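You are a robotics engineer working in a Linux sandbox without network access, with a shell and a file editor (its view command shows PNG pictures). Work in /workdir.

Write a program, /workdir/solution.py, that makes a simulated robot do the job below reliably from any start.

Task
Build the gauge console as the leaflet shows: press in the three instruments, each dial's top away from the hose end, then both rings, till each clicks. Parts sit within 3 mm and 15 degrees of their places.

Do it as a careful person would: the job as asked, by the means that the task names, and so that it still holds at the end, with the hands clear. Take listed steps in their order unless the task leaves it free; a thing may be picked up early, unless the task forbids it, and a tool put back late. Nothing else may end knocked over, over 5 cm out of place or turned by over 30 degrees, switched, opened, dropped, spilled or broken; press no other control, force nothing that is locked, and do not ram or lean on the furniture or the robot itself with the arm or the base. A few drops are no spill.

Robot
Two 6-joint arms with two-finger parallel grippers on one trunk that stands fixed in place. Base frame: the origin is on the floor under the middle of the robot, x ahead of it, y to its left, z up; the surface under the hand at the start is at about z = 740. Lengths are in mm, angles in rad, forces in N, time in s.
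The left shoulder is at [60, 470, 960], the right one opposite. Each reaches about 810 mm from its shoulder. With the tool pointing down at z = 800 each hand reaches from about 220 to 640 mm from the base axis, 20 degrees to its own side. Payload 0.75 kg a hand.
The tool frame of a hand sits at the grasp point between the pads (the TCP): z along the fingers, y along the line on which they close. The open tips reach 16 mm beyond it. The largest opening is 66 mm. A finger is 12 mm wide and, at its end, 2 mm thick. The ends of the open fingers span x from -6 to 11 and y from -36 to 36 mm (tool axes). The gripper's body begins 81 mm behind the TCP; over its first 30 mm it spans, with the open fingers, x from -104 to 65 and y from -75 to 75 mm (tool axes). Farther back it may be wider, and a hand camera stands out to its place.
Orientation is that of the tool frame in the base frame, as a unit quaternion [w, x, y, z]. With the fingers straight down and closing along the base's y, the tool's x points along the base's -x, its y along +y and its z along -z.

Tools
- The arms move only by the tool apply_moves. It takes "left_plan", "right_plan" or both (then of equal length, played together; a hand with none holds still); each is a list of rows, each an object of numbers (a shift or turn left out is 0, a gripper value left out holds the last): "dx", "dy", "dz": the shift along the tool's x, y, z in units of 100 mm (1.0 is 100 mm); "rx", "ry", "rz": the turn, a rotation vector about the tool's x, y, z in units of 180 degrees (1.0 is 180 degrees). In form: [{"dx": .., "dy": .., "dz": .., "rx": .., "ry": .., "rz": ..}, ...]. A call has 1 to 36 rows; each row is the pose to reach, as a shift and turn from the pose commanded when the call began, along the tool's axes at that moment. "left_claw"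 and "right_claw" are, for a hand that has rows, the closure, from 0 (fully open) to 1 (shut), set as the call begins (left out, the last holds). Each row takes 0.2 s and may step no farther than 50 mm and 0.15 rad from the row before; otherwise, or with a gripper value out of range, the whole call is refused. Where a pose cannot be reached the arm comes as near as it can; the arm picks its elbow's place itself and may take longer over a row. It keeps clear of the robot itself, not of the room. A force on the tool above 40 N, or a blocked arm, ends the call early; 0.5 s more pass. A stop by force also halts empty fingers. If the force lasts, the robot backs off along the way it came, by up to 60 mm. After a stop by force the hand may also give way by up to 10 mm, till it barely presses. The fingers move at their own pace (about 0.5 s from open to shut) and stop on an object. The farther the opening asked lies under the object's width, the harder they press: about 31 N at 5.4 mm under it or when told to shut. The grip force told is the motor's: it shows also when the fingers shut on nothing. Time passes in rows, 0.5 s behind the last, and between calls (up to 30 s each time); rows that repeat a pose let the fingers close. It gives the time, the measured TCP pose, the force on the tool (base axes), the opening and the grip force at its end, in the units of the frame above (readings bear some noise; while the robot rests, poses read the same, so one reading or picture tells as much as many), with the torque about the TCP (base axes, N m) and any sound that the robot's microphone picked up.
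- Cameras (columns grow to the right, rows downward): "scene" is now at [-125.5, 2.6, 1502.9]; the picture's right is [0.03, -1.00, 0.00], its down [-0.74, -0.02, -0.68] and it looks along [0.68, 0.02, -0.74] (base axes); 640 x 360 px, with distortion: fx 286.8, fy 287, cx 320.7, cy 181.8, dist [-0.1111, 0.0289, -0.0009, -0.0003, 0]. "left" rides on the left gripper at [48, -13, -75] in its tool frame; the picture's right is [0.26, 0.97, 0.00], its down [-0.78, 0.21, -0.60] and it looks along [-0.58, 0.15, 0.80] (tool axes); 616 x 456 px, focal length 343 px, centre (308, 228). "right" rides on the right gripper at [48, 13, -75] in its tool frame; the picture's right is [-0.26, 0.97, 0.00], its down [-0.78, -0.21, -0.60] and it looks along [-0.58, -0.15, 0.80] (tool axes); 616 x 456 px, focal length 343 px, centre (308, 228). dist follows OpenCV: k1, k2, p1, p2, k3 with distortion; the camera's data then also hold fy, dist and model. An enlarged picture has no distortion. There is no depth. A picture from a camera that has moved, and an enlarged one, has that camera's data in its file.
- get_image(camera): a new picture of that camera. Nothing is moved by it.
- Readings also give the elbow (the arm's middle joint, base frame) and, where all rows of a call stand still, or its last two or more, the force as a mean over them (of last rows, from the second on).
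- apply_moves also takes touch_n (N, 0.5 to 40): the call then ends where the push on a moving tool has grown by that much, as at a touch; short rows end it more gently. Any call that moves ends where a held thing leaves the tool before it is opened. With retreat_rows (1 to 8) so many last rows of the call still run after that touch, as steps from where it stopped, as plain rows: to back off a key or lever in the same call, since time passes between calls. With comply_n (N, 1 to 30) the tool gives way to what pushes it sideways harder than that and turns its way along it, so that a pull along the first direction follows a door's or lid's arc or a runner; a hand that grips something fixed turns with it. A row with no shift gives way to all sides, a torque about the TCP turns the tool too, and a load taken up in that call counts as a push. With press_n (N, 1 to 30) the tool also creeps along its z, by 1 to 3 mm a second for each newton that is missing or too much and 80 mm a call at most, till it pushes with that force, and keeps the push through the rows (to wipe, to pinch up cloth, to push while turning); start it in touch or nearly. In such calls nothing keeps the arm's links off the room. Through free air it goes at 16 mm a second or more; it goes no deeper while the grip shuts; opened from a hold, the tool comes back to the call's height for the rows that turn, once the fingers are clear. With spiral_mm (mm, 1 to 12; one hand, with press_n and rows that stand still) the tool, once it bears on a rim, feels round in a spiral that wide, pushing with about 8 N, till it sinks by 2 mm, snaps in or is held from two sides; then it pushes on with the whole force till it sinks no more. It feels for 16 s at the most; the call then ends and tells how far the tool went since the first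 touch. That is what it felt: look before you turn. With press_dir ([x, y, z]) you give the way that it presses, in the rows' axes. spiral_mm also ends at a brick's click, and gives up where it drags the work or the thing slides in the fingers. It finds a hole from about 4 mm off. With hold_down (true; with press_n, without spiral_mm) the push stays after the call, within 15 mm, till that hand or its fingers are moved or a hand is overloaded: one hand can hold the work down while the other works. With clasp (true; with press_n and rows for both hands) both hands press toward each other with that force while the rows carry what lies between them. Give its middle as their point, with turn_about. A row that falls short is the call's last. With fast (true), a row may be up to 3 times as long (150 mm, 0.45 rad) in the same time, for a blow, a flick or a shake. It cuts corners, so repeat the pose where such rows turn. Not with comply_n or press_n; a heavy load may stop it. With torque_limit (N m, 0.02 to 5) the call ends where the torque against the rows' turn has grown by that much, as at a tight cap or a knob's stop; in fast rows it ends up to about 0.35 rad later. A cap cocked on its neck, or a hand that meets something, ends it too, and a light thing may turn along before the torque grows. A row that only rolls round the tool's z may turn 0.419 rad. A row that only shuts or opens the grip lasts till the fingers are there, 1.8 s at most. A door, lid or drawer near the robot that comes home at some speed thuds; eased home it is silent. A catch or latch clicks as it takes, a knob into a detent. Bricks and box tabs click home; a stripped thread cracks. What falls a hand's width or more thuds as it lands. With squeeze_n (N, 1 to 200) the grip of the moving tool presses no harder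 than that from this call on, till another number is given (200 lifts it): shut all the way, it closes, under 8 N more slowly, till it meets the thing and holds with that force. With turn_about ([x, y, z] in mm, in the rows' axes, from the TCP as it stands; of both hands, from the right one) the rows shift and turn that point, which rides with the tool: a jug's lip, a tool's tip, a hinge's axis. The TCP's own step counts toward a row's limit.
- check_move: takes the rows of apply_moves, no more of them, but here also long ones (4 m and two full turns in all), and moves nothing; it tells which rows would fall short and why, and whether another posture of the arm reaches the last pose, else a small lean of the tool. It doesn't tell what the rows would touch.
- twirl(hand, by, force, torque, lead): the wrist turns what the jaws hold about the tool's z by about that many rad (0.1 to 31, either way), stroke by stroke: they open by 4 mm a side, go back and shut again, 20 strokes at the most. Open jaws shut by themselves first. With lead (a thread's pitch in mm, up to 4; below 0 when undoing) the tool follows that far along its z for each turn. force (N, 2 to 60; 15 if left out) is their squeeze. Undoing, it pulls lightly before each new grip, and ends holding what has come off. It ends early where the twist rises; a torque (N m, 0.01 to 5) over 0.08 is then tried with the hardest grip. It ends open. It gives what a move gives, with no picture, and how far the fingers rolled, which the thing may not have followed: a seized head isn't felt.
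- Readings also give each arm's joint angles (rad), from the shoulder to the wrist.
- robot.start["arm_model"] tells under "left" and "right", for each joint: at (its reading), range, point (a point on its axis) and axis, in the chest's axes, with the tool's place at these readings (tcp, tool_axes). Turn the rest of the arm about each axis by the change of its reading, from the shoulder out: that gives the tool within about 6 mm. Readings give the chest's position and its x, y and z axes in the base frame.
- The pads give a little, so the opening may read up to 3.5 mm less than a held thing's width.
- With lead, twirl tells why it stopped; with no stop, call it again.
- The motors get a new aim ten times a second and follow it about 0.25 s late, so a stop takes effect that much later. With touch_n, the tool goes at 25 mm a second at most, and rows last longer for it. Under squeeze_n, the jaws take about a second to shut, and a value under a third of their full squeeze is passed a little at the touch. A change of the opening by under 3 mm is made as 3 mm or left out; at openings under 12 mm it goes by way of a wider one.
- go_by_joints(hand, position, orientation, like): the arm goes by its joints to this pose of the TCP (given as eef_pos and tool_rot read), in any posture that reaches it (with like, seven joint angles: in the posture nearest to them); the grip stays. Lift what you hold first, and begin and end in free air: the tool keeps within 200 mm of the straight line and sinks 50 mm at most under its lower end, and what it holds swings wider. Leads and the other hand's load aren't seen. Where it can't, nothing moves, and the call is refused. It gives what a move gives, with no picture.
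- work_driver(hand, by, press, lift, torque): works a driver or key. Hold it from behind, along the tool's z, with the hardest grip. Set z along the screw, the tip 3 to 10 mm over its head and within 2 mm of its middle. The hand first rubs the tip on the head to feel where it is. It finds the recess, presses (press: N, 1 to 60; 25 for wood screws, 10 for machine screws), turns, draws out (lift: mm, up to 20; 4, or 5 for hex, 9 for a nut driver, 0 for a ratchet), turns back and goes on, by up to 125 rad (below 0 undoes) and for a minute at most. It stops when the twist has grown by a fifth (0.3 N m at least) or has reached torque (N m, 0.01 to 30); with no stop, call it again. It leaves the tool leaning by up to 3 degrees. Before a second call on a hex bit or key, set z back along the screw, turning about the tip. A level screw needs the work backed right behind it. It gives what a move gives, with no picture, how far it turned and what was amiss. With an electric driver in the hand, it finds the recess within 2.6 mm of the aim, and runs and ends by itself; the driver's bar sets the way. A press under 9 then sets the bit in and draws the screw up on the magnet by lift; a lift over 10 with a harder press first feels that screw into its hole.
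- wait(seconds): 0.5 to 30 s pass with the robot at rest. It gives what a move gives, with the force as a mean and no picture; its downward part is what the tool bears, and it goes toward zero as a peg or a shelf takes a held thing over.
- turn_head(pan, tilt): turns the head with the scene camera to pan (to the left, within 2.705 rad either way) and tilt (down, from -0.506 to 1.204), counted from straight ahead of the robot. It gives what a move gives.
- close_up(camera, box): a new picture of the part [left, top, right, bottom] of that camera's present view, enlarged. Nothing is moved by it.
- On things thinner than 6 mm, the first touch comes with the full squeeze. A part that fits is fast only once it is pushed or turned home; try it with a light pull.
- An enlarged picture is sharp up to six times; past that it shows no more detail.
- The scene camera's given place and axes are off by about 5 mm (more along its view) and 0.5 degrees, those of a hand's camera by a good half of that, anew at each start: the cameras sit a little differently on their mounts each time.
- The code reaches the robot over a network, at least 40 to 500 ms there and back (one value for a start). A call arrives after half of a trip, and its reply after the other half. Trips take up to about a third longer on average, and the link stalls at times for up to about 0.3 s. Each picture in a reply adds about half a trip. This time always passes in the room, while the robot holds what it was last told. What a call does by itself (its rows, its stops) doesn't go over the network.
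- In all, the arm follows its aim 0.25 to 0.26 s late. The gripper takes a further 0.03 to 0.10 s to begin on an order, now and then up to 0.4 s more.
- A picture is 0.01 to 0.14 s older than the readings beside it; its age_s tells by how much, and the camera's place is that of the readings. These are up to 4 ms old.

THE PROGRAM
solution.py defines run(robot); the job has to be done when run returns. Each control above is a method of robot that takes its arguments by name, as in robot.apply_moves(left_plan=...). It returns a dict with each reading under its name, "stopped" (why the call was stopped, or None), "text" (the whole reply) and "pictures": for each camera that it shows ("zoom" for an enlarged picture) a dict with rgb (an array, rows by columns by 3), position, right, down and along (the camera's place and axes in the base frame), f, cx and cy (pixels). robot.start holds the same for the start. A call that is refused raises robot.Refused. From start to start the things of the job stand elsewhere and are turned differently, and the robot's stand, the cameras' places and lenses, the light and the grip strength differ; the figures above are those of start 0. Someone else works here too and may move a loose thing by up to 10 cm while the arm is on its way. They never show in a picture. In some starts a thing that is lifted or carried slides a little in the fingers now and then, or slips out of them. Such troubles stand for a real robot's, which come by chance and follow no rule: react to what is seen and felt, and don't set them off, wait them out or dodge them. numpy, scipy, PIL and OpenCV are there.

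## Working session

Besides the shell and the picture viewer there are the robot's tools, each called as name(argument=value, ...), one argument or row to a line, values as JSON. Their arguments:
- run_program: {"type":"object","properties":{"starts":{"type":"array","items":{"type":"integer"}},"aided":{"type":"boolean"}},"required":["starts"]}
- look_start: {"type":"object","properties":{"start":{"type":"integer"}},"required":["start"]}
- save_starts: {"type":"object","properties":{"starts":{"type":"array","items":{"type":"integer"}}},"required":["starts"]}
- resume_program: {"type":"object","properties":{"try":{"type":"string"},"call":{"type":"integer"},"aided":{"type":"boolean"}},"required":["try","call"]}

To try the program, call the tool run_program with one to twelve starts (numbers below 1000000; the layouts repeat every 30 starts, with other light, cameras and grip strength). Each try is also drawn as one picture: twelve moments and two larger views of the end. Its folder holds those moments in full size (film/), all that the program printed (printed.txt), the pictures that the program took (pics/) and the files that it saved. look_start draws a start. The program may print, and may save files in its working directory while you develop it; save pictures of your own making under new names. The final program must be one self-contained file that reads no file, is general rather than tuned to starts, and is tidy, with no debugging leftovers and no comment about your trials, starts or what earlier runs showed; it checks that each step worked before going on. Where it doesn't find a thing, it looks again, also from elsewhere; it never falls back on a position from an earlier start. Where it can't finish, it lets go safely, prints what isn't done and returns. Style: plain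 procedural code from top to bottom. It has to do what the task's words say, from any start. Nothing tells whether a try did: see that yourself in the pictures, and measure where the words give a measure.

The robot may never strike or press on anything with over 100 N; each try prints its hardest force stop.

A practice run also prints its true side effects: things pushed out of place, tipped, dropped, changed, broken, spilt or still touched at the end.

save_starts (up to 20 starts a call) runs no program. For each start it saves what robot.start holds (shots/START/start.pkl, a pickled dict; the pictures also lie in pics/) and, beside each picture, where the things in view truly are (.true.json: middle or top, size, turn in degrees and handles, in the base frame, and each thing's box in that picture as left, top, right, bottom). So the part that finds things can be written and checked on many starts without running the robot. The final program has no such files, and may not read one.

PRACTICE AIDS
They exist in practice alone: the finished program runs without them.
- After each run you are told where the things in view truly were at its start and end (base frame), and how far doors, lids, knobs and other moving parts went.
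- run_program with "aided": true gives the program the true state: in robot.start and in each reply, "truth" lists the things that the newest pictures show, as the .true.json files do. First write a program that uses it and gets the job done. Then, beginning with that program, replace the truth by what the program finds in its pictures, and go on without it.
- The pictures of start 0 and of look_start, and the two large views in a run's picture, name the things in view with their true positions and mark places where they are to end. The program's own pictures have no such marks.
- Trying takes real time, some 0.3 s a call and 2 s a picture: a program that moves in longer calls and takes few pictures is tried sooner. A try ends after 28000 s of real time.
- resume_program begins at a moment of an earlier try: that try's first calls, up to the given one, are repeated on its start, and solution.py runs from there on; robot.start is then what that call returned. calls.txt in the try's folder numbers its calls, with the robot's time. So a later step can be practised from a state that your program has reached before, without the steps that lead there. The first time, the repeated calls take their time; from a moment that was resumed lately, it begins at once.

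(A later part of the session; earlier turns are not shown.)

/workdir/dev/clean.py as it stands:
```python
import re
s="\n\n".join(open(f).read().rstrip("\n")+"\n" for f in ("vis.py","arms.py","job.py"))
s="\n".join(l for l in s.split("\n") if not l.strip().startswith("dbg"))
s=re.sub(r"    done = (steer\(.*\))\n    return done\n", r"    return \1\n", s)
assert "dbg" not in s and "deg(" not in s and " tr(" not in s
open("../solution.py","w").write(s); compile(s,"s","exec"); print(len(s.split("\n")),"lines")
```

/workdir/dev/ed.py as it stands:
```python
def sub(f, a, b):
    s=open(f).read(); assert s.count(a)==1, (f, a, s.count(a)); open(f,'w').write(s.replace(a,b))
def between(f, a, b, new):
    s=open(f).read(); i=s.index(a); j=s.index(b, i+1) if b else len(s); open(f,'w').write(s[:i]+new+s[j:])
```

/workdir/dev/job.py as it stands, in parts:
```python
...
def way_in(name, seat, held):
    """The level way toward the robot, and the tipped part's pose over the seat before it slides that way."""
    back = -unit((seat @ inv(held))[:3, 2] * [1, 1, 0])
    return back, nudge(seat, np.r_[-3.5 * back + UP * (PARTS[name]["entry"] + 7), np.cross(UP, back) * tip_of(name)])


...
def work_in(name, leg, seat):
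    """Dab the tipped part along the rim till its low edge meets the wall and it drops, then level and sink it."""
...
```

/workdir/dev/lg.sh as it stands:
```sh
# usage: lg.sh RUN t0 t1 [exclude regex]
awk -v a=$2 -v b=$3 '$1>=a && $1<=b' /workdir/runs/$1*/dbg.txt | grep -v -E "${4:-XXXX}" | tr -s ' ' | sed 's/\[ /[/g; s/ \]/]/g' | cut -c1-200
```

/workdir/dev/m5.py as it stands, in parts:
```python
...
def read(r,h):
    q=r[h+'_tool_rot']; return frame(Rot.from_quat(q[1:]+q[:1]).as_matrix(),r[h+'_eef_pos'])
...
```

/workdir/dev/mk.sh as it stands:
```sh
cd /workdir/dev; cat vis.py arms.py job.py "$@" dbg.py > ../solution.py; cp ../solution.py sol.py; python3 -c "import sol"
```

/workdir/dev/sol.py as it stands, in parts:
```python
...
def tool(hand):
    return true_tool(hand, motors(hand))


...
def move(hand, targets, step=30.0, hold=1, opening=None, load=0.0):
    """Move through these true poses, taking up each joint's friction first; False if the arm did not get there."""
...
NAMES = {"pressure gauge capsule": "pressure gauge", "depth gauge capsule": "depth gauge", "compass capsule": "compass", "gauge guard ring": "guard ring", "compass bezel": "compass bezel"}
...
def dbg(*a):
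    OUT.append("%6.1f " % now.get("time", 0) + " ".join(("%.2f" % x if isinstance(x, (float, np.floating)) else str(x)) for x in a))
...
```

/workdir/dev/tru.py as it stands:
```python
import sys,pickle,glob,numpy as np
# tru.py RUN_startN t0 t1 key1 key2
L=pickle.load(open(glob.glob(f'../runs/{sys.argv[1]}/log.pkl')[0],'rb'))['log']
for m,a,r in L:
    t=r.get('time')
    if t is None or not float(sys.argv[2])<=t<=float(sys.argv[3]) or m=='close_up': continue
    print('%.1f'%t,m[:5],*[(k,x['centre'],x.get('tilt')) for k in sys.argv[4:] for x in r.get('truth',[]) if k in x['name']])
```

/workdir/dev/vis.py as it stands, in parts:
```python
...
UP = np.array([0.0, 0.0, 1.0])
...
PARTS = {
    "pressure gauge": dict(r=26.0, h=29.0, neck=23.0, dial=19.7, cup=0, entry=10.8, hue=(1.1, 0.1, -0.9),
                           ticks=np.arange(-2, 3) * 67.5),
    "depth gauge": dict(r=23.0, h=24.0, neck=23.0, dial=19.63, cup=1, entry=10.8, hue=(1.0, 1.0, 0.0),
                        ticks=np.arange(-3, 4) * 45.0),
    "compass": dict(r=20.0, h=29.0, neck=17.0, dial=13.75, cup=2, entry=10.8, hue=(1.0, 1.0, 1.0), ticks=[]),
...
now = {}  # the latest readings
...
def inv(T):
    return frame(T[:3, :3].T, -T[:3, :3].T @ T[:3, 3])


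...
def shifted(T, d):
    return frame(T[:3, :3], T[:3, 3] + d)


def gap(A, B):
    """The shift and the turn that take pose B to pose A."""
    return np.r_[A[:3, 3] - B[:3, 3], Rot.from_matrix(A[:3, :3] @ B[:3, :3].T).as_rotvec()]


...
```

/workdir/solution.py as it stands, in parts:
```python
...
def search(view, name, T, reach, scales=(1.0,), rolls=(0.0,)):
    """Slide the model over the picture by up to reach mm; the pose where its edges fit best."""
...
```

```bash
cd /workdir/dev; sh lg.sh 029_start49 237 272 "spots" | cut -c1-150; python3 tru.py 029_start49 240 272 depth boot | cut -c1-150; echo; sh lg.sh 029_start48 333 378 "spots|mv" | cut -c1-130;  python3 tru.py 029_start48 333 372 guard pressure| cut -c1-150
```

```text
 238.1 mv l err [0.3 -1.4 -0.8 0.2 -0. -0.2] way [-1 1 -1 1 1 -1] dq [3 5 -8 -5 2 3] F [-2.7, -0.1, 1.2]
 238.1 boot by watcher [-2.96 2.85 -0.28 0.3 -0.41 -2.03]
 242.2 mv r err [0.2 -0.4 -2.8 -0.2 -0.1 -0.1] way [0 1 0 -1 -1 1] dq [1 5 0 -12 -3 10] F [-1.5, -2.5, 0.3]
 242.2 grip by left [-0.12 0.99 -3.59 0.04 0.16 -0.28] from planned [-1.66 -0.35 -4.27 -0.2 0.2 -0.34]
 242.2 at [0.19 0.47 -0.38 -0.13 0.02 -0.36] T[583 19 785] -91 5
 245.6 mv r err [-0.4 0.4 -0.1 -0. -0.1 0.3] way [0 1 1 -1 -1 1] dq [0 0 2 3 -3 -6] F [-3.3, -2.9, 10.3]
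 245.6 slide -1 -3.4 h 10.2 F -4.4 10.3
 249.7 mv r err [0.1 1.2 3. 0.1 -0.3 0.1] way [0 1 1 -1 -1 1] dq [1 -3 -1 -3 0 0] F [-2.7, -2.5, 6.4]
 249.7 slide 1 -2.4 h 9.7 F -3.7 6.4
 253.8 mv r err [-0.1 0.7 0. 0.1 -0.1 -0.] way [0 1 1 -1 -1 1] dq [1 1 -1 -6 -2 6] F [0.4, 0.1, 4.2]
 253.8 slide 3 0.1 h 6.2 F 0.4 4.2
 257.7 mv r err [0.9 1.6 3.5 0.6 -0.6 0.1] way [0 1 1 -1 -1 1] dq [0 -4 4 -7 -14 8] F [1.2, 2.2, 6.6]
 257.7 slide 5 0.3 h 6.2 F 2.3 6.6
 261.8 mv r err [1.7 1.5 5. 0.4 -0.7 0.] way [0 1 1 -1 -1 1] dq [0 -4 -3 -12 -6 10] F [2.5, 1.5, 6.1]
 261.8 slide 7 1.7 h 7.8 F 2.9 6.1
 266.1 mv r err [1.5 1.6 4.4 0.6 -0.5 0.2] way [0 1 1 -1 -1 1] dq [-1 -4 -1 2 -9 -4] F [1.0, 1.0, 6.6]
 266.1 slide 9 3.9 h 8.8 F 1.4 6.6
 268.0 mv r err [1.2 0.3 2.5 0.2 -0.3 -0.] way [-1 1 -1 1 1 -1] dq [-1 -2 -1 -3 -3 3] F [-2.8, -3.3, 3.5]
 268.0 sink 0.60 3.3 h 8.9 F -4.2 3.5
 269.3 mv r err [-0.1 0.9 1.1 0. -0.3 0.1] way [-1 1 -1 1 1 -1] dq [2 -1 1 -7 -4 5] F [-4.1, -3.9, 4.8]
 269.3 sink 0.20 3.5 h 7.5 F -5.6 4.8
 270.6 mv r err [0.7 0.8 2.4 -0.1 0.1 0.] way [-1 1 -1 1 1 -1] dq [0 3 -16 4 15 -6] F [-6.9, -6.3, 7.3]
 270.6 sink 0 3.3 h 7.4 F -9.3 7.3
 270.6 grip by left [6.11 4.4 1.89 12.07 -16.6 -1.03] from planned [4.43 4.08 -2.4 11.98 -16.32 -1.37]
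 270.6 in [2.84 3.21 9.26 11.94 -16.52 -1.02] T[580 18 776] -90 21
 270.6 UNREACHABLE right [577.57 24.54 811.56] [0.78 1.09 0.69 -0.12 0.86 0.07] -1.00
242.2 apply ('depth', [583.0, 19.0, 785.0], 5) ('boot', [558.0, 18.0, 760.0], 0)
245.6 apply ('depth', [582.0, 19.0, 778.0], 6) ('boot', [558.0, 19.0, 760.0], 0)
249.7 apply ('depth', [581.0, 18.0, 777.0], 7) ('boot', [558.0, 19.0, 760.0], 0)
253.8 apply ('depth', [580.0, 17.0, 773.0], 13) ('boot', [558.0, 18.0, 760.0], 0)
257.7 apply ('depth', [580.0, 17.0, 773.0], 14) ('boot', [558.0, 18.0, 760.0], 0)
261.8 apply ('depth', [579.0, 17.0, 775.0], 20) ('boot', [558.0, 18.0, 760.0], 0)
266.1 apply ('depth', [579.0, 16.0, 777.0], 27) ('boot', [558.0, 18.0, 760.0], 0)
268.0 apply ('depth', [579.0, 17.0, 776.0], 24) ('boot', [558.0, 18.0, 760.0], 0)
269.3 apply ('depth', [580.0, 17.0, 776.0], 22) ('boot', [558.0, 18.0, 760.0], 0)
270.6 apply ('depth', [580.0, 17.0, 776.0], 21) ('boot', [558.0, 18.0, 760.0], 0)

 333.3 grip by left [1.02 -0.51 0.59 0.28 -0.6 -0.01] from planned [0.1 -0.09 0.4 0.14 -0.33 0.12]
 338.6 boot by watcher [-1.82 -0.01 0.41 0.41 -0.24 0.35]
 338.6 below [0.02 -0.08 -0.26 -0.5 0.16 0.99]
 343.7 grip by right [-1.01 -0.09 -0.06 0.54 0.02 -0.04] from planned [-0.82 -0.5 0.26 0.65 -0.14 0.12]
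 343.7 at [-2.36 0.83 2.97 0.69 0.41 -0.04] T[523 18 801] 70 6
 345.5 grip by right [0.25 -1.07 0.51 -0.5 0.03 0.04] from planned [-0.31 -1.42 0.85 0.17 -0.27 0.11]
 345.5 at [-1.26 -1.54 -2.61 -0.31 0.45 -0.01] T[524 17 796] 70 5
 348.5 slide -1 -2.3 h 4.9 F 6.1 -0.9
 349.9 slide 1 -2.1 h 4.9 F 1.0 1.1
 351.3 slide 3 -0.7 h 4.7 F 7.7 0.1
 352.7 slide 5 -0.5 h 4.6 F 12.9 -0.2
 354.6 ! apply_moves None [] {'heard': 'pop'}
 354.6 slide 7 1.0 h 3.8 F 10.8 3.3
 356.6 sink 0.60 1.2 h 3.4 F 7.4 2.5
 357.8 sink 0.20 1.1 h 4.0 F 6.5 2.4
 359.2 sink 0 1.0 h 4.2 F 6.3 2.7
 359.2 grip by right [1.33 -0.72 0.79 -3.55 -3.18 0.] from planned [1.18 -1.69 1.65 -2.22 -4.4 0.1]
 359.2 in [-0.11 -0.74 5.02 -3.58 -3.18 -0.06] T[521 21 788] 69 5
 361.9 grip by right [-0.74 1.87 -0.63 1.15 0.8 -0.03] from planned [0.01 -0.21 0.71 -1.38 -3.29 0.11]
 361.9 at [-0.85 1.44 -2.08 1.02 0.6 -0.14] T[524 19 796] 69 6
 364.1 slide -1 -2.1 h 5.7 F 8.1 0.2
 365.4 slide 1 -1.9 h 5.2 F 7.1 2.9
 367.0 slide 3 -0.6 h 4.9 F 7.0 2.4
 368.4 slide 5 0.3 h 5.1 F 10.7 0.7
 369.8 slide 7 1.3 h 5.4 F 12.0 0.2
 371.2 slide 9 3.0 h 6.6 F 13.0 1.0
 372.3 sink 0.60 2.8 h 5.3 F 12.6 0.1
 373.5 sink 0.20 2.7 h 4.3 F 5.5 0.7
 374.8 sink 0 2.6 h 4.9 F 7.8 0.9
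 374.8 grip by right [1.04 -2.09 1.33 -4.18 -3.27 -0.06] from planned [1.58 -1.84 2.16 -4.34 -7.69 0.03]
 374.8 in [-0.43 0.09 6.2 -4.47 -3.66 -0.03] T[521 22 788] 68 6
 374.8 UNREACHABLE left [527.95 15.16 812.51] [0.79 1.22 0.35 -0.07 1.37 0.05] -1.00
333.3 apply ('guard', [587.0, 222.0, 775.0], 0) ('pressure', [522.0, 20.0, 772.0], 0)
338.6 apply ('guard', [588.0, 222.0, 777.0], 0) ('pressure', [522.0, 20.0, 772.0], 0)
343.7 apply ('guard', [523.0, 18.0, 802.0], 6) ('pressure', [522.0, 20.0, 772.0], 0)
345.5 apply ('guard', [524.0, 17.0, 796.0], 5) ('pressure', [522.0, 20.0, 772.0], 0)
348.5 apply ('guard', [524.0, 19.0, 789.0], 5) ('pressure', [522.0, 20.0, 772.0], 0)
349.9 apply ('guard', [524.0, 19.0, 788.0], 7) ('pressure', [523.0, 20.0, 772.0], 0)
351.3 apply ('guard', [523.0, 20.0, 788.0], 7) ('pressure', [522.0, 20.0, 772.0], 0)
352.7 apply ('guard', [523.0, 20.0, 788.0], 6) ('pressure', [522.0, 20.0, 772.0], 0)
354.6 apply ('guard', [522.0, 21.0, 787.0], 1) ('pressure', [522.0, 20.0, 773.0], 1)
356.6 apply ('guard', [522.0, 21.0, 787.0], 2) ('pressure', [522.0, 20.0, 773.0], 1)
357.8 apply ('guard', [522.0, 21.0, 788.0], 4) ('pressure', [522.0, 20.0, 773.0], 2)
359.2 apply ('guard', [521.0, 21.0, 788.0], 5) ('pressure', [522.0, 21.0, 773.0], 3)
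361.9 apply ('guard', [524.0, 19.0, 796.0], 6) ('pressure', [523.0, 19.0, 773.0], 0)
364.1 apply ('guard', [524.0, 18.0, 789.0], 6) ('pressure', [523.0, 19.0, 773.0], 0)
365.4 apply ('guard', [524.0, 18.0, 789.0], 6) ('pressure', [523.0, 19.0, 773.0], 0)
367.0 apply ('guard', [523.0, 19.0, 789.0], 5) ('pressure', [523.0, 20.0, 773.0], 0)
368.4 apply ('guard', [522.0, 20.0, 789.0], 5) ('pressure', [523.0, 20.0, 773.0], 0)
369.8 apply ('guard', [522.0, 21.0, 789.0], 3) ('pressure', [522.0, 21.0, 773.0], 1)
371.2 apply ('guard', [521.0, 22.0, 790.0], 1) ('pressure', [522.0, 21.0, 774.0], 5)
```

```bash
cd /workdir/dev; cat > ents.py <<'E'
import glob,re,pickle,sys,numpy as np
from sol import NAMES
Z={'pressure gauge':772,'depth gauge':769,'compass':772,'guard ring':785,'compass bezel':784}
def entries(pats):
  for f in sorted(sum([glob.glob('../runs/%s*/dbg.txt'%p) for p in pats],[])):
    P=pickle.load(open(f.replace('dbg.txt','log.pkl'),'rb')); tru={}
    for m,a,r in P['log']:
        for t in r.get('truth',[]) or []:
            if t['name'] in NAMES and 'time' in r: tru[(round(r['time'],1),NAMES[t['name']])]=t
    seq=[]
    for l in open(f):
        w=l.split()
        if len(w)<2: continue
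        if w[1]=='PLAN': n=next(k for k in sorted(Z,key=len,reverse=True) if k in l); hand='l' if ' left ' in l else 'r'
        if w[1]=='at': seq=[]
        if w[1] in('slide','sink'):
            t=tru.get((float(w[0]),n)); seq.append((w[1],float(w[3]),float(w[5]),float(w[7]),float(w[8]),None if t is None else t['centre'][2]-Z[n],None if t is None else t.get('tilt',0)))
        if w[1]=='in': yield f[8:19].replace('_start','/'),n,hand,seq,[float(x) for x in re.findall(r'-?[\d.]+',l.split('[')[1].split(']')[0])]
if __name__=='__main__':
  E=list(entries(sys.argv[1].split(',')))
  for n in sys.argv[2].split(','):
    for f,m,hand,seq,r in E:
        if m.replace('compass bezel','bezel').startswith(n): print(n[0],f,hand,' '.join('%.1f/%.0f'%(s[2],s[3]) for s in seq if s[0]=='slide'),'>%.0f t%.0f'%(r[2],np.hypot(r[3],r[4])))
E
python3 ents.py 023,025,028,029 guard,bezel | tr -d '\r'
```

```text
g 023/18 l 6.1/8 4.7/6 5.0/9 3.8/7 >-0 t1
g 023/22 l 5.3/7 3.9/7 >6 t6
g 023/22 l 4.5/2 3.7/-3 >1 t4
g 023/24 l 5.1/7 4.5/5 4.8/3 1.7/6 >-0 t1
g 023/25 l 5.3/9 5.3/6 4.1/7 1.8/7 >3 t1
g 023/27 l 4.4/9 4.4/6 4.0/8 3.9/9 >6 t1
g 023/27 l 5.5/8 5.3/10 3.9/7 >4 t4
g 023/28 l 8.1/6 5.3/8 5.1/9 3.1/8 >0 t3
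g 023/29 l 5.1/6 5.7/6 3.2/7 >2 t1
g 023/43 l 5.1/8 4.4/8 3.5/6 >5 t3
g 023/43 l 5.8/1 3.5/3 >2 t4
g 025/32 l 4.8/7 4.8/5 4.4/7 3.7/11 >4 t0
g 025/35 l 4.7/8 4.4/4 4.0/8 4.1/10 2.6/7 >4 t3
g 025/36 l 7.0/5 4.6/7 4.4/7 4.1/9 5.0/15 7.1/12 >4 t1
g 025/37 l 7.1/7 5.4/8 3.3/7 >4 t1
g 028/30 l 6.3/7 5.8/8 4.4/6 4.5/12 4.3/14 5.6/14 >4 t1
g 028/42 l 3.9/6 >8 t1
g 028/42 l 4.4/7 4.3/5 3.4/2 >3 t0
g 028/44 l 6.0/6 6.2/6 5.1/9 4.1/1 3.6/11 >3 t0
g 028/45 l 5.7/6 5.5/7 3.8/6 >3 t1
g 028/46 l 6.7/9 6.9/8 6.2/9 3.1/8 >3 t1
g 028/47 l 8.7/5 3.3/8 >3 t1
g 029/48 l 4.9/6 4.9/1 4.7/8 4.6/13 3.8/11 >5 t5
g 029/48 l 5.7/8 5.2/7 4.9/7 5.1/11 5.4/12 6.6/13 >6 t6
g 029/48 l 6.3/7 5.8/8 4.2/6 3.3/8 >4 t3
g 029/49 l 4.7/7 3.8/-2 >4 t1
g 029/50 l 4.9/8 4.2/8 3.7/7 >3 t1
b 023/18 l 6.8/8 6.9/9 3.2/8 >1 t0
b 023/22 l 6.4/8 5.4/3 1.9/7 >4 t4
b 023/24 l 6.3/9 6.4/8 2.6/9 >1 t0
b 023/25 l 7.8/7 6.3/8 3.3/8 >2 t0
b 023/27 l 5.6/8 5.1/6 3.5/4 >1 t1
b 023/28 l 5.2/8 4.9/3 1.6/5 >2 t0
b 023/29 l 6.2/4 4.8/1 1.4/4 >2 t1
b 023/43 l 7.4/2 5.9/4 2.7/7 >3 t0
b 025/32 l 6.8/7 7.4/0 2.5/5 >3 t0
b 025/35 l 7.7/6 6.5/8 4.4/5 2.7/7 >3 t0
b 025/36 l 7.6/9 6.8/7 3.7/11 >3 t1
b 025/37 l 6.9/8 5.6/7 3.3/5 >3 t2
b 028/30 l 6.3/8 5.2/9 2.6/2 >2 t0
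b 028/42 l 5.5/6 4.8/3 1.3/3 >2 t3
b 028/44 l 7.3/7 6.2/1 4.8/3 2.2/8 >2 t0
b 028/45 l 6.4/6 5.7/10 3.0/2 >3 t0
b 028/46 l 5.5/6 6.0/4 1.7/6 >2 t1
b 028/47 l 6.3/8 6.2/6 2.9/8 >2 t1
b 029/48 l 8.0/6 7.0/7 2.7/-0 >4 t1
b 029/49 l 5.8/4 5.4/2 3.4/2 >2 t2
b 029/50 l 6.6/9 7.0/11 2.5/8 >2 t0
```

```bash
cd /workdir/dev; python3 ents.py 023,025,028,029 pressure,depth,compass
```

```text
p 023/18 l 9.7/6 8.7/1 5.0/1 2.1/1 >1 t0
p 023/22 l 8.3/0 0.9/-1 >1 t0
p 023/24 l 7.2/-1 3.5/1 >1 t2
p 023/25 l 7.3/2 4.0/1 3.7/3 >4 t4
p 023/27 l 8.3/-0 8.0/2 2.4/3 >3 t1
p 023/28 l 8.1/3 7.4/-1 2.4/4 >1 t0
p 023/29 l 10.5/2 8.1/2 5.5/1 1.9/1 >1 t0
p 023/43 l 8.5/1 8.1/1 1.5/8 >0 t0
p 025/32 l 9.4/2 8.7/-4 2.7/5 >2 t1
p 025/34 l 8.1/-1 7.9/-2 1.5/-4 >1 t0
p 025/35 l 3.6/4 >1 t0
p 025/36 l 8.4/0 3.4/-1 >1 t0
p 025/37 l 9.3/0 8.7/-2 6.0/2 2.0/4 >1 t0
p 028/30 l 5.8/3 1.6/4 >2 t0
p 028/42 l 6.1/4 1.8/3 >3 t0
p 028/44 l 4.6/4 1.2/5 >1 t1
p 028/45 l 8.8/1 2.7/3 >2 t1
p 028/46 l 5.4/4 1.8/4 >3 t2
p 028/47 l 7.6/2 3.3/2 >2 t0
p 029/48 l 9.5/-0 8.0/1 7.9/3 3.6/5 >1 t0
p 029/49 l 5.2/4 1.9/4 >1 t0
p 029/50 l 3.2/1 >3 t1
d 023/18 r 8.0/-4 8.0/-3 2.0/3 >1 t1
d 023/22 l 8.4/-2 8.2/-1 8.0/0 2.3/1 >0 t1
d 023/24 r 9.8/1 9.8/1 2.2/2 >2 t0
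d 023/25 r 9.9/-3 9.4/-3 7.3/-4 2.5/4 >1 t1
d 023/27 r 10.0/-1 9.1/1 2.0/-1 >1 t1
d 023/28 l 9.4/3 9.0/-4 2.3/2 >0 t1
d 023/29 l 9.4/-0 9.3/-1 3.1/4 >1 t3
d 023/43 r 9.9/-0 9.3/-2 2.9/2 >2 t1
d 025/32 l 7.9/1 1.4/6 >1 t0
d 025/34 r 9.9/-4 8.6/-4 3.2/3 >2 t0
d 025/35 r 10.6/1 8.7/0 2.7/-1 >2 t2
d 025/36 l 8.7/2 7.3/2 3.1/4 >1 t0
d 025/37 l 9.0/-3 7.9/-3 4.8/1 2.5/6 >2 t1
d 028/30 l 8.7/-2 8.5/-4 5.7/5 3.1/4 >2 t1
d 028/42 l 6.6/4 2.9/1 >2 t0
d 028/44 r 8.8/-1 9.0/-1 2.6/4 >1 t1
d 028/45 l 8.7/2 8.1/-5 4.7/1 2.2/2 >1 t0
d 028/46 l 8.9/-9 8.8/-8 6.0/3 3.7/-2 >1 t1
d 028/47 r 7.9/-3 7.7/-6 3.0/2 >1 t1
d 029/48 r 8.8/-2 7.9/-4 4.2/6 2.4/1 >1 t1
d 029/49 r 12.3/-2 8.7/6 8.2/5 7.7/9 8.8/5 10.8/8 >7 t11
d 029/49 r 10.2/-4 9.7/-4 6.2/0 6.2/2 7.8/3 8.8/1 >9 t20
d 029/49 r 5.4/2 2.0/-1 >2 t0
d 029/50 r 10.2/-5 5.0/3 2.8/4 >2 t0
c 023/18 l 9.7/0 9.1/-2 2.1/2 >-0 t0
c 023/22 l 8.5/0 8.0/-2 5.8/-4 1.7/4 >0 t1
c 023/24 l 9.6/1 9.2/-1 3.2/4 >1 t1
c 023/25 l 8.1/3 7.6/-0 0.9/4 >1 t1
c 023/27 l 8.6/-1 8.2/-3 2.7/3 >1 t1
c 023/28 l 7.8/-3 7.5/-8 5.8/-7 1.2/3 >1 t2
c 023/29 l 8.9/-2 9.3/1 3.3/2 >0 t1
c 023/43 l 9.2/-3 8.5/2 1.4/3 >-0 t1
c 025/32 l 7.1/-5 7.3/-9 3.3/6 >1 t1
c 025/35 l 9.3/-2 8.6/-3 6.7/-1 2.6/1 >2 t5
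c 025/36 l 9.0/-3 8.3/-6 5.3/3 4.0/6 4.2/5 6.3/8 >3 t8
c 025/37 l 9.4/-2 9.1/1 4.2/4 2.8/5 >1 t2
c 028/30 l 8.8/-5 3.7/2 >1 t0
c 028/42 l 9.4/-4 8.6/-4 5.6/3 4.1/4 4.7/6 5.7/7 >3 t10
c 028/44 l 10.0/-0 9.5/-3 4.5/2 >2 t1
c 028/45 l 8.3/-1 6.9/-4 3.8/4 >1 t2
c 028/46 l 8.0/-2 7.6/-6 4.3/5 3.7/4 >2 t3
c 028/47 l 8.3/-3 8.0/-6 3.6/3 >1 t1
c 029/48 l 9.9/-5 8.6/-4 4.6/3 3.3/3 >1 t1
c 029/49 l 9.0/-1 8.5/-4 4.5/3 2.2/2 >1 t1
c 029/50 l 9.1/-3 7.2/-8 3.8/5 >1 t0
```

```bash
cd /workdir/dev; python3 - <<'E'
from ed import *
between('job.py','def work_in','    for share in (0.6','''def work_in(name, leg, seat):
    """Dab the tipped part along the rim till it drops or its low edge presses on the wall, then level and sink it."""
    hand, held, entry = leg["hand"], leg["held"], PARTS[name]["entry"]
    back, over = way_in(name, seat, held)
    heights, drags = [entry + 3], []
    for along in np.arange(-1, 10, 2):
        T = shifted(over, back * along + UP * (seat[2, 3] + heights[-1] - 0.5 - over[2, 3]))
        if not move(hand, [T @ inv(held), shifted(T, back - 3 * UP) @ inv(held)], step=4, hold=2, load=3):
            return False
        heights.append(gap(tool(hand) @ held, seat)[2])
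        drags.append(-back @ now[hand + "_contact_force"])
        dbg("  slide", along, "%.1f" % (gap(tool(hand) @ held, seat)[:3] @ back), "h %.1f" % heights[-1], "F %.1f %.1f" % (-back @ now[hand + "_contact_force"], now[hand + "_contact_force"][2]))
        dropped = heights[-1] < max(heights[1] - 5.5, 4)
        wedged = heights[-2] < min(max(heights[1] - 3, entry - 4), heights[-1] + 0.6)
        if dropped or wedged or drags[-1] > max(drags[0] + 4, 10.5):
            break
''')
E
sh mk.sh
```

```text
(no output)
```

run_program(
  starts=[51,52,53,54,55,56,57,58],
  aided=true,
)

```text
start 51: the program ran to its end; ended at 516 s after 263 calls; force stops 0; side effects: none; picture: runs/030_start51/film.png
truly, at the start (base frame, mm): pressure gauge capsule middle [530.0, 145.0, 765.0], turned -40.0 degrees; depth gauge capsule middle [510.0, -100.0, 763.0], turned -155.0 degrees; compass capsule middle [565.0, -175.0, 765.0], turned -60.0 degrees; gauge guard ring middle [590.0, 225.0, 756.0], turned 90.0 degrees; compass bezel middle [610.0, -95.0, 756.0], turned 90.0 degrees; console boot middle [560.0, 20.0, 760.0], turned -90.0 degrees; console job board middle [565.0, 20.0, 750.0], turned -90.0 degrees; blue hose middle [502.0, -405.0, 744.0]
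truly, at the end (base frame, mm): pressure gauge capsule middle [522.0, 20.0, 772.0], turned -89.0 degrees; depth gauge capsule middle [580.0, 21.0, 769.0], turned -88.0 degrees; compass capsule middle [632.0, 21.0, 772.0], turned -92.0 degrees; gauge guard ring middle [522.0, 20.0, 785.0], turned 72.0 degrees; compass bezel middle [632.0, 21.0, 784.0], turned 75.0 degrees; blue hose middle [502.0, -405.0, 744.0]; red hose middle [502.0, -523.0, 744.0]; blue hose plug middle [607.0, -373.0, 747.0], turned -90.0 degrees; blue hose plug middle [607.0, -437.0, 747.0], turned -90.0 degrees; red hose plug middle [607.0, -491.0, 747.0], turned -90.0 degrees; red hose plug middle [607.0, -555.0, 747.0], turned -90.0 degrees; green hose middle [502.0, -641.0, 744.0]; green hose plug middle [607.0, -609.0, 747.0], turned -90.0 degrees; console boot middle [558.0, 21.0, 760.0], turned -89.0 degrees; console job board middle [565.0, 20.0, 750.0], turned -90.0 degrees
The console is built.

start 52: the program ran to its end; ended at 483 s after 302 calls; force stops 0; side effects: none; picture: runs/030_start52/film.png
truly, at the start (base frame, mm): pressure gauge capsule middle [530.0, 145.0, 765.0], turned -40.0 degrees; depth gauge capsule middle [510.0, -100.0, 763.0], turned -155.0 degrees; compass capsule middle [565.0, -175.0, 765.0], turned -60.0 degrees; gauge guard ring middle [590.0, 225.0, 756.0], turned 90.0 degrees; compass bezel middle [610.0, -95.0, 756.0], turned 90.0 degrees; console boot middle [560.0, 20.0, 760.0], turned -90.0 degrees; console job board middle [565.0, 20.0, 750.0], turned -90.0 degrees; blue hose middle [502.0, -405.0, 744.0]
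truly, at the end (base frame, mm): pressure gauge capsule middle [524.0, 21.0, 772.0], turned -89.0 degrees; depth gauge capsule middle [582.0, 22.0, 769.0], turned -89.0 degrees; compass capsule middle [634.0, 22.0, 772.0], turned -91.0 degrees; gauge guard ring middle [524.0, 21.0, 785.0], turned 61.0 degrees; compass bezel middle [634.0, 22.0, 784.0], turned 77.0 degrees; blue hose middle [502.0, -405.0, 744.0]; red hose middle [502.0, -523.0, 744.0]; blue hose plug middle [607.0, -373.0, 747.0], turned -90.0 degrees; blue hose plug middle [607.0, -437.0, 747.0], turned -90.0 degrees; red hose plug middle [607.0, -491.0, 747.0], turned -90.0 degrees; red hose plug middle [607.0, -555.0, 747.0], turned -90.0 degrees; green hose middle [502.0, -641.0, 744.0]; green hose plug middle [607.0, -609.0, 747.0], turned -90.0 degrees; console boot middle [559.0, 22.0, 760.0], turned -89.0 degrees; console job board middle [565.0, 20.0, 750.0], turned -90.0 degrees
The console is built.

start 53: the program ran to its end; ended at 499 s after 260 calls; force stops 0; side effects: none; picture: runs/030_start53/film.png
truly, at the start (base frame, mm): pressure gauge capsule middle [530.0, 145.0, 765.0], turned -40.0 degrees; depth gauge capsule middle [510.0, -100.0, 763.0], turned -155.0 degrees; compass capsule middle [565.0, -175.0, 765.0], turned -60.0 degrees; gauge guard ring middle [590.0, 225.0, 756.0], turned 90.0 degrees; compass bezel middle [610.0, -95.0, 756.0], turned 90.0 degrees; console boot middle [560.0, 20.0, 760.0], turned -90.0 degrees; console job board middle [565.0, 20.0, 750.0], turned -90.0 degrees; blue hose middle [502.0, -405.0, 744.0]
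truly, at the end (base frame, mm): pressure gauge capsule middle [524.0, 21.0, 772.0], turned -89.0 degrees; depth gauge capsule middle [582.0, 22.0, 769.0], turned -89.0 degrees; compass capsule middle [634.0, 22.0, 772.0], turned -90.0 degrees; gauge guard ring middle [524.0, 21.0, 785.0], turned 72.0 degrees; compass bezel middle [634.0, 22.0, 784.0], turned 83.0 degrees; blue hose middle [502.0, -405.0, 744.0]; red hose middle [502.0, -523.0, 744.0]; blue hose plug middle [607.0, -373.0, 747.0], turned -90.0 degrees; blue hose plug middle [607.0, -437.0, 747.0], turned -90.0 degrees; red hose plug middle [607.0, -555.0, 747.0], turned -90.0 degrees; green hose middle [502.0, -641.0, 744.0]; green hose plug middle [607.0, -609.0, 747.0], turned -90.0 degrees; console boot middle [559.0, 22.0, 760.0], turned -90.0 degrees; console job board middle [565.0, 20.0, 750.0], turned -90.0 degrees; green hose plug middle [607.0, -673.0, 747.0], turned -90.0 degrees
The console is built.

start 54: the program ran to its end; ended at 405 s after 255 calls; force stops 0; side effects: none; picture: runs/030_start54/film.png
truly, at the start (base frame, mm): pressure gauge capsule middle [530.0, 145.0, 765.0], turned -40.0 degrees; depth gauge capsule middle [510.0, -100.0, 763.0], turned -155.0 degrees; compass capsule middle [565.0, -175.0, 765.0], turned -60.0 degrees; gauge guard ring middle [590.0, 225.0, 756.0], turned 90.0 degrees; compass bezel middle [610.0, -95.0, 756.0], turned 90.0 degrees; console boot middle [560.0, 20.0, 760.0], turned -90.0 degrees; console job board middle [565.0, 20.0, 750.0], turned -90.0 degrees; blue hose middle [502.0, -405.0, 744.0]
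truly, at the end (base frame, mm): pressure gauge capsule middle [523.0, 21.0, 772.0], turned -91.0 degrees; depth gauge capsule middle [581.0, 22.0, 769.0], turned -88.0 degrees; compass capsule middle [633.0, 23.0, 772.0], turned -92.0 degrees; gauge guard ring middle [523.0, 21.0, 785.0], turned 72.0 degrees; compass bezel middle [633.0, 23.0, 784.0], turned 84.0 degrees; blue hose middle [502.0, -405.0, 744.0]; red hose middle [502.0, -523.0, 744.0]; blue hose plug middle [607.0, -373.0, 747.0], turned -90.0 degrees; red hose plug middle [607.0, -555.0, 747.0], turned -90.0 degrees; green hose middle [502.0, -641.0, 744.0]; green hose plug middle [607.0, -609.0, 747.0], turned -90.0 degrees; console boot middle [559.0, 21.0, 760.0], turned -89.0 degrees; console job board middle [565.0, 20.0, 750.0], turned -90.0 degrees
The console is built.

start 55: the program ran to its end; ended at 373 s after 248 calls; force stops 0; side effects: none; picture: runs/030_start55/film.png
truly, at the start (base frame, mm): pressure gauge capsule middle [530.0, 145.0, 765.0], turned -40.0 degrees; depth gauge capsule middle [510.0, -100.0, 763.0], turned -155.0 degrees; compass capsule middle [565.0, -175.0, 765.0], turned -60.0 degrees; gauge guard ring middle [590.0, 225.0, 756.0], turned 90.0 degrees; compass bezel middle [610.0, -95.0, 756.0], turned 90.0 degrees; console boot middle [560.0, 20.0, 760.0], turned -90.0 degrees; console job board middle [565.0, 20.0, 750.0], turned -90.0 degrees; blue hose middle [502.0, -405.0, 744.0]
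truly, at the end (base frame, mm): pressure gauge capsule middle [522.0, 20.0, 772.0], turned -92.0 degrees; depth gauge capsule middle [580.0, 19.0, 769.0], turned -90.0 degrees; compass capsule middle [632.0, 18.0, 772.0], turned -92.0 degrees; gauge guard ring middle [522.0, 20.0, 785.0], turned 72.0 degrees; compass bezel middle [632.0, 18.0, 784.0], turned 70.0 degrees; blue hose middle [502.0, -405.0, 744.0]; red hose middle [502.0, -523.0, 744.0]; blue hose plug middle [607.0, -373.0, 747.0], turned -90.0 degrees; blue hose plug middle [607.0, -437.0, 747.0], turned -90.0 degrees; green hose middle [502.0, -641.0, 744.0]; green hose plug middle [607.0, -609.0, 747.0], turned -90.0 degrees; console boot middle [558.0, 20.0, 760.0], turned -91.0 degrees; console job board middle [565.0, 20.0, 750.0], turned -90.0 degrees; green hose plug middle [607.0, -673.0, 747.0], turned -90.0 degrees
The console is built.

start 56: the program ran to its end; ended at 384 s after 259 calls; force stops 0; side effects: none; picture: runs/030_start56/film.png
truly, at the start (base frame, mm): pressure gauge capsule middle [530.0, 145.0, 765.0], turned -40.0 degrees; depth gauge capsule middle [510.0, -100.0, 763.0], turned -155.0 degrees; compass capsule middle [565.0, -175.0, 765.0], turned -60.0 degrees; gauge guard ring middle [590.0, 225.0, 756.0], turned 90.0 degrees; compass bezel middle [610.0, -95.0, 756.0], turned 90.0 degrees; console boot middle [560.0, 20.0, 760.0], turned -90.0 degrees; console job board middle [565.0, 20.0, 750.0], turned -90.0 degrees
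truly, at the end (base frame, mm): pressure gauge capsule middle [523.0, 21.0, 772.0], turned -90.0 degrees; depth gauge capsule middle [581.0, 20.0, 769.0], turned -90.0 degrees; compass capsule middle [633.0, 20.0, 772.0], turned -94.0 degrees; gauge guard ring middle [523.0, 21.0, 785.0], turned 71.0 degrees; compass bezel middle [633.0, 20.0, 784.0], turned 74.0 degrees; blue hose middle [502.0, -405.0, 744.0]; red hose middle [502.0, -523.0, 744.0]; blue hose plug middle [608.0, -373.0, 747.0], turned -90.0 degrees; red hose plug middle [608.0, -555.0, 747.0], turned -90.0 degrees; green hose middle [503.0, -641.0, 744.0]; green hose plug middle [608.0, -609.0, 747.0], turned -90.0 degrees; console boot middle [558.0, 20.0, 760.0], turned -91.0 degrees; console job board middle [565.0, 20.0, 750.0], turned -90.0 degrees
The console is built.

start 57: the program ran to its end; ended at 457 s after 254 calls; force stops 0; side effects: none; picture: runs/030_start57/film.png
truly, at the start (base frame, mm): pressure gauge capsule middle [530.0, 145.0, 765.0], turned -40.0 degrees; depth gauge capsule middle [510.0, -100.0, 763.0], turned -155.0 degrees; compass capsule middle [565.0, -175.0, 765.0], turned -60.0 degrees; gauge guard ring middle [590.0, 225.0, 756.0], turned 90.0 degrees; compass bezel middle [610.0, -95.0, 756.0], turned 90.0 degrees; console boot middle [560.0, 20.0, 760.0], turned -90.0 degrees; console job board middle [565.0, 20.0, 750.0], turned -90.0 degrees
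truly, at the end (base frame, mm): pressure gauge capsule middle [523.0, 21.0, 772.0], turned -89.0 degrees; depth gauge capsule middle [581.0, 22.0, 769.0], turned -89.0 degrees; compass capsule middle [633.0, 22.0, 772.0], turned -92.0 degrees; gauge guard ring middle [523.0, 21.0, 785.0], turned 71.0 degrees; compass bezel middle [633.0, 22.0, 784.0], turned 84.0 degrees; blue hose middle [502.0, -405.0, 744.0]; red hose middle [502.0, -523.0, 744.0]; blue hose plug middle [607.0, -373.0, 747.0], turned -90.0 degrees; red hose plug middle [607.0, -555.0, 747.0], turned -90.0 degrees; green hose middle [502.0, -641.0, 744.0]; green hose plug middle [607.0, -609.0, 747.0], turned -90.0 degrees; console boot middle [559.0, 21.0, 760.0], turned -89.0 degrees; console job board middle [565.0, 20.0, 750.0], turned -90.0 degrees
The console is built.

start 58: the program ran to its end; ended at 449 s after 243 calls; force stops 0; side effects: none; picture: runs/030_start58/film.png
truly, at the start (base frame, mm): pressure gauge capsule middle [530.0, 145.0, 765.0], turned -40.0 degrees; depth gauge capsule middle [510.0, -100.0, 763.0], turned -155.0 degrees; compass capsule middle [565.0, -175.0, 765.0], turned -60.0 degrees; gauge guard ring middle [590.0, 225.0, 756.0], turned 90.0 degrees; compass bezel middle [610.0, -95.0, 756.0], turned 90.0 degrees; console boot middle [560.0, 20.0, 760.0], turned -90.0 degrees; console job board middle [565.0, 20.0, 750.0], turned -90.0 degrees; blue hose middle [502.0, -405.0, 744.0]
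truly, at the end (base frame, mm): pressure gauge capsule middle [524.0, 21.0, 772.0], turned -91.0 degrees; depth gauge capsule middle [582.0, 21.0, 769.0], turned -89.0 degrees; compass capsule middle [634.0, 21.0, 772.0], turned -92.0 degrees; gauge guard ring middle [524.0, 21.0, 785.0], turned 72.0 degrees; compass bezel middle [634.0, 21.0, 784.0], turned 73.0 degrees; blue hose middle [502.0, -405.0, 744.0]; red hose middle [502.0, -523.0, 744.0]; blue hose plug middle [607.0, -373.0, 747.0], turned -90.0 degrees; blue hose plug middle [607.0, -437.0, 747.0], turned -90.0 degrees; red hose plug middle [607.0, -491.0, 747.0], turned -90.0 degrees; red hose plug middle [607.0, -555.0, 747.0], turned -90.0 degrees; green hose middle [502.0, -641.0, 744.0]; green hose plug middle [607.0, -609.0, 747.0], turned -90.0 degrees; console boot middle [559.0, 21.0, 760.0], turned -90.0 degrees; console job board middle [565.0, 20.0, 750.0], turned -90.0 degrees; green hose plug middle [607.0, -673.0, 747.0], turned -90.0 degrees
The console is built.
```

```bash
cd /workdir/dev; python3 clean.py; for f in vis arms job; do cp $f.py ${f}_v5.py; done; python3 sm.py 030
```

```text
1305 lines
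51  | Pl@67 h..gaaa--i2(S 20.5 r0.11) | Dr@132 h..ga----i3(S 24.7 r0.05) | Crs@206 h..g | Cl@240 h..gaaa----i2(S 20.5 r0.04) | Gl@321 h..ga-----i3(S 20.1 r0.23) | Brs@389 h..g | Bl@423 h..ga---i5aa---i3(S 23.2 r0.07) | t=516.1 cpu 34.69
52  | Pl@56 h..gaa---i2(S 23.3 r0.12) | Drs@111 h..g | Dl@143 h..ga-i1(S 23.2 r0.10) | Crs@192 h...g | Cl@225 h? | Crs@236 h..g | Cl@263 h...gaa----i1(S 21.2 r0.05) | Gl@333 h..gaaaa---i4(S 22.3 r0.23) | Brs@391 h..g | Bl@418 h...gaa---i2(S 23.3 r0.06) | t=482.5 cpu 46.78
53  | Pl@67 h? | Pl@77 h..gaa--i2(S 24.4 r0.12) | Dl@141 h..gaa---i2(S 22.7 r0.08) | Crs@214 h...g | Cl@254 h..ga---i1(S 21.6 r0.05) | Gl@322 h..gaa----i3(S 21.1 r0.23) | Brs@392 h..g | Bl@426 h...ga---i2(S 21.4 r0.10) | t=498.3 cpu 35.16
54  | Pl@54 h...ga--i1(S 22.9 r0.11) | Dr@109 h..ga---i2(S 21.0 r0.04) | Crs@167 h..g | Cl@195 h...gaaa----i1(S 24.3 r0.06) | Gl@266 h..gaa-i3(S 17.2 r0.24) | Brs@315 h..g | Bl@343 h...gaa---i2(S 16.8 r0.10) | t=405.1 cpu 34.03
55  | Pl@52 h..gaa--i3(S 20.8 r0.12) | Dr@100 h..ga----i2(S 21.4 r0.04) | Crs@161 h..g | Cl@187 h..gaa---i2(S 17.3 r0.06) | Gl@242 h..ga----i3(S 15.3 r0.24) | Brs@292 h..g | Bl@319 h..gaa---i2(S 22.2 r0.08) | t=372.9 cpu 34.49
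56  | Pl@52 h..gaaa---i1(S 20.3 r0.11) | Dr@101 h..gaa---i2(S 21.1 r0.01) | Crs@158 h? | Crs@167 h..g | Cl@193 h..gaa---i1(S 16.7 r0.04) | Gl@250 h..gaa----i3(S 20.8 r0.23) | Brs@304 h..g | Bl@329 h..gaa---i2(S 23.5 r0.06) | t=384.2 cpu 37.40
57  | Pl@62 h..gaa--i2(S 22.6 r0.11) | Dr@122 h..gaaaa---i1(S 19.4 r0.06) | Crs@192 h..g | Cl@223 h...ga----i2(S 20.3 r0.06) | Gl@295 h..ga---i3(S 22.1 r0.22) | Brs@356 h..g | Bl@388 h..gaa---i3(S 21.3 r0.08) | t=457.0 cpu 35.82
58  | Pl@63 h..ga--i1(S 20.9 r0.09) | Dr@120 h..ga---i2(S 17.7 r0.04) | Crs@186 h..g | Cl@219 h...ga---i1(S 26.2 r0.01) | Gl@290 h..ga---i3(S 22.0 r0.21) | Brs@351 h..g | Bl@383 h..ga---i2(S 22.6 r0.05) | t=449.0 cpu 34.94
```

```bash
cd /workdir; python3 - <<'E'
import ast,re
src=open('solution.py').read(); t=ast.parse(src)
loads={n.id for n in ast.walk(t) if isinstance(n,ast.Name) and isinstance(n.ctx,ast.Load)}
for n in t.body:
    if isinstance(n,ast.FunctionDef):
        if n.name not in loads and n.name!='run': print('unused function',n.name)
        st={m.id for m in ast.walk(n) if isinstance(m,ast.Name) and isinstance(m.ctx,ast.Store)}|{a.arg for a in n.args.args}
        ld={m.id for m in ast.walk(n) if isinstance(m,ast.Name) and isinstance(m.ctx,ast.Load)}
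        u=st-ld-{'_','robot'}
        if u: print(n.name,'unused',u)
        sh=st&{m.name for m in t.body if isinstance(m,ast.FunctionDef)}
        if sh: print(n.name,'shadows',sh)
        if not ast.get_docstring(n) and len(n.body)>3: print('no doc',n.name)
    elif isinstance(n,ast.Assign):
        for m in ast.walk(n.targets[0]):
            if isinstance(m,ast.Name) and m.id not in loads: print('unused const',m.id)
print([l for l in src.split('\n') if re.search(r'truth|open\(|pickle|trial|dbg|print\(',l)]); print(max(map(len,src.split('\n'))))
E
sed -n '/^def fit(/,$p' solution.py
```

```text
no doc load_arm
no doc call
steer shadows {'plan'}
calibrate shadows {'fit'}
best_leg shadows {'take'}
no doc run
['        print("Not done: " + ", ".join(missing or ["one part has not clicked home"]))', '        print("The console is built.")']
135
def fit(name):
    """Bring one part into its seat, looking for it afresh after every leg and every mishap; whether it got there."""
    start = None
    for attempt in range(16):
        start = survey(name, attempt) if start is None else start
        leg = None if start is None else plan(name, settled(start))
        if leg is None:
            start = None
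            continue
        hand = leg["hand"]
        park(other(hand))
        start = hover(name, leg)
        if start is None or size(gap(start, leg["start"])[:3]) > 15 or size(gap(start, leg["start"])[3:]) > 0.25:
            continue
        leg["start"], start = settled(start), None
        if not take(name, leg, leg["start"]):
            let_go(hand, name)
            continue
        firm = rise(hand, 18) and check_grip(hand, name, leg) is not None and well_held(leg)
        spot_loose(whole_board())
        if firm and leg["home"] and install(name, leg):
            fitted.append(name)
            loose.pop(name, None)
            return True
        if gripping(hand):
            free = not leg["home"] and spare(leg["goal"][None, :3, 3], PARTS[name]["r"], things(name)) > 5
            set_down(name, leg, leg["goal"] if free else resting_place(name, leg))
        else:
            rise(hand, 25)
    return False


def run(given):
    global robot
    robot = given
    for record in (now, arm, world, loose, fitted, sounds):
        record.clear()
    now.update(robot.start)
    for hand in HANDS:
        load_arm(hand)
        park(hand)
    if find_board() and all([calibrate(hand) for hand in HANDS]):
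        for _ in range(3 * len(PARTS)):
            if not press_again() or len(fitted) == len(PARTS) or not fit(next(name for name in PARTS if name not in fitted)):
                break
    for hand in HANDS:
        park(hand)
    missing = [name for name in PARTS if name not in fitted]
    if missing or caught() < len(fitted):
        print("Not done: " + ", ".join(missing or ["one part has not clicked home"]))
    else:
        print("The console is built.")
```

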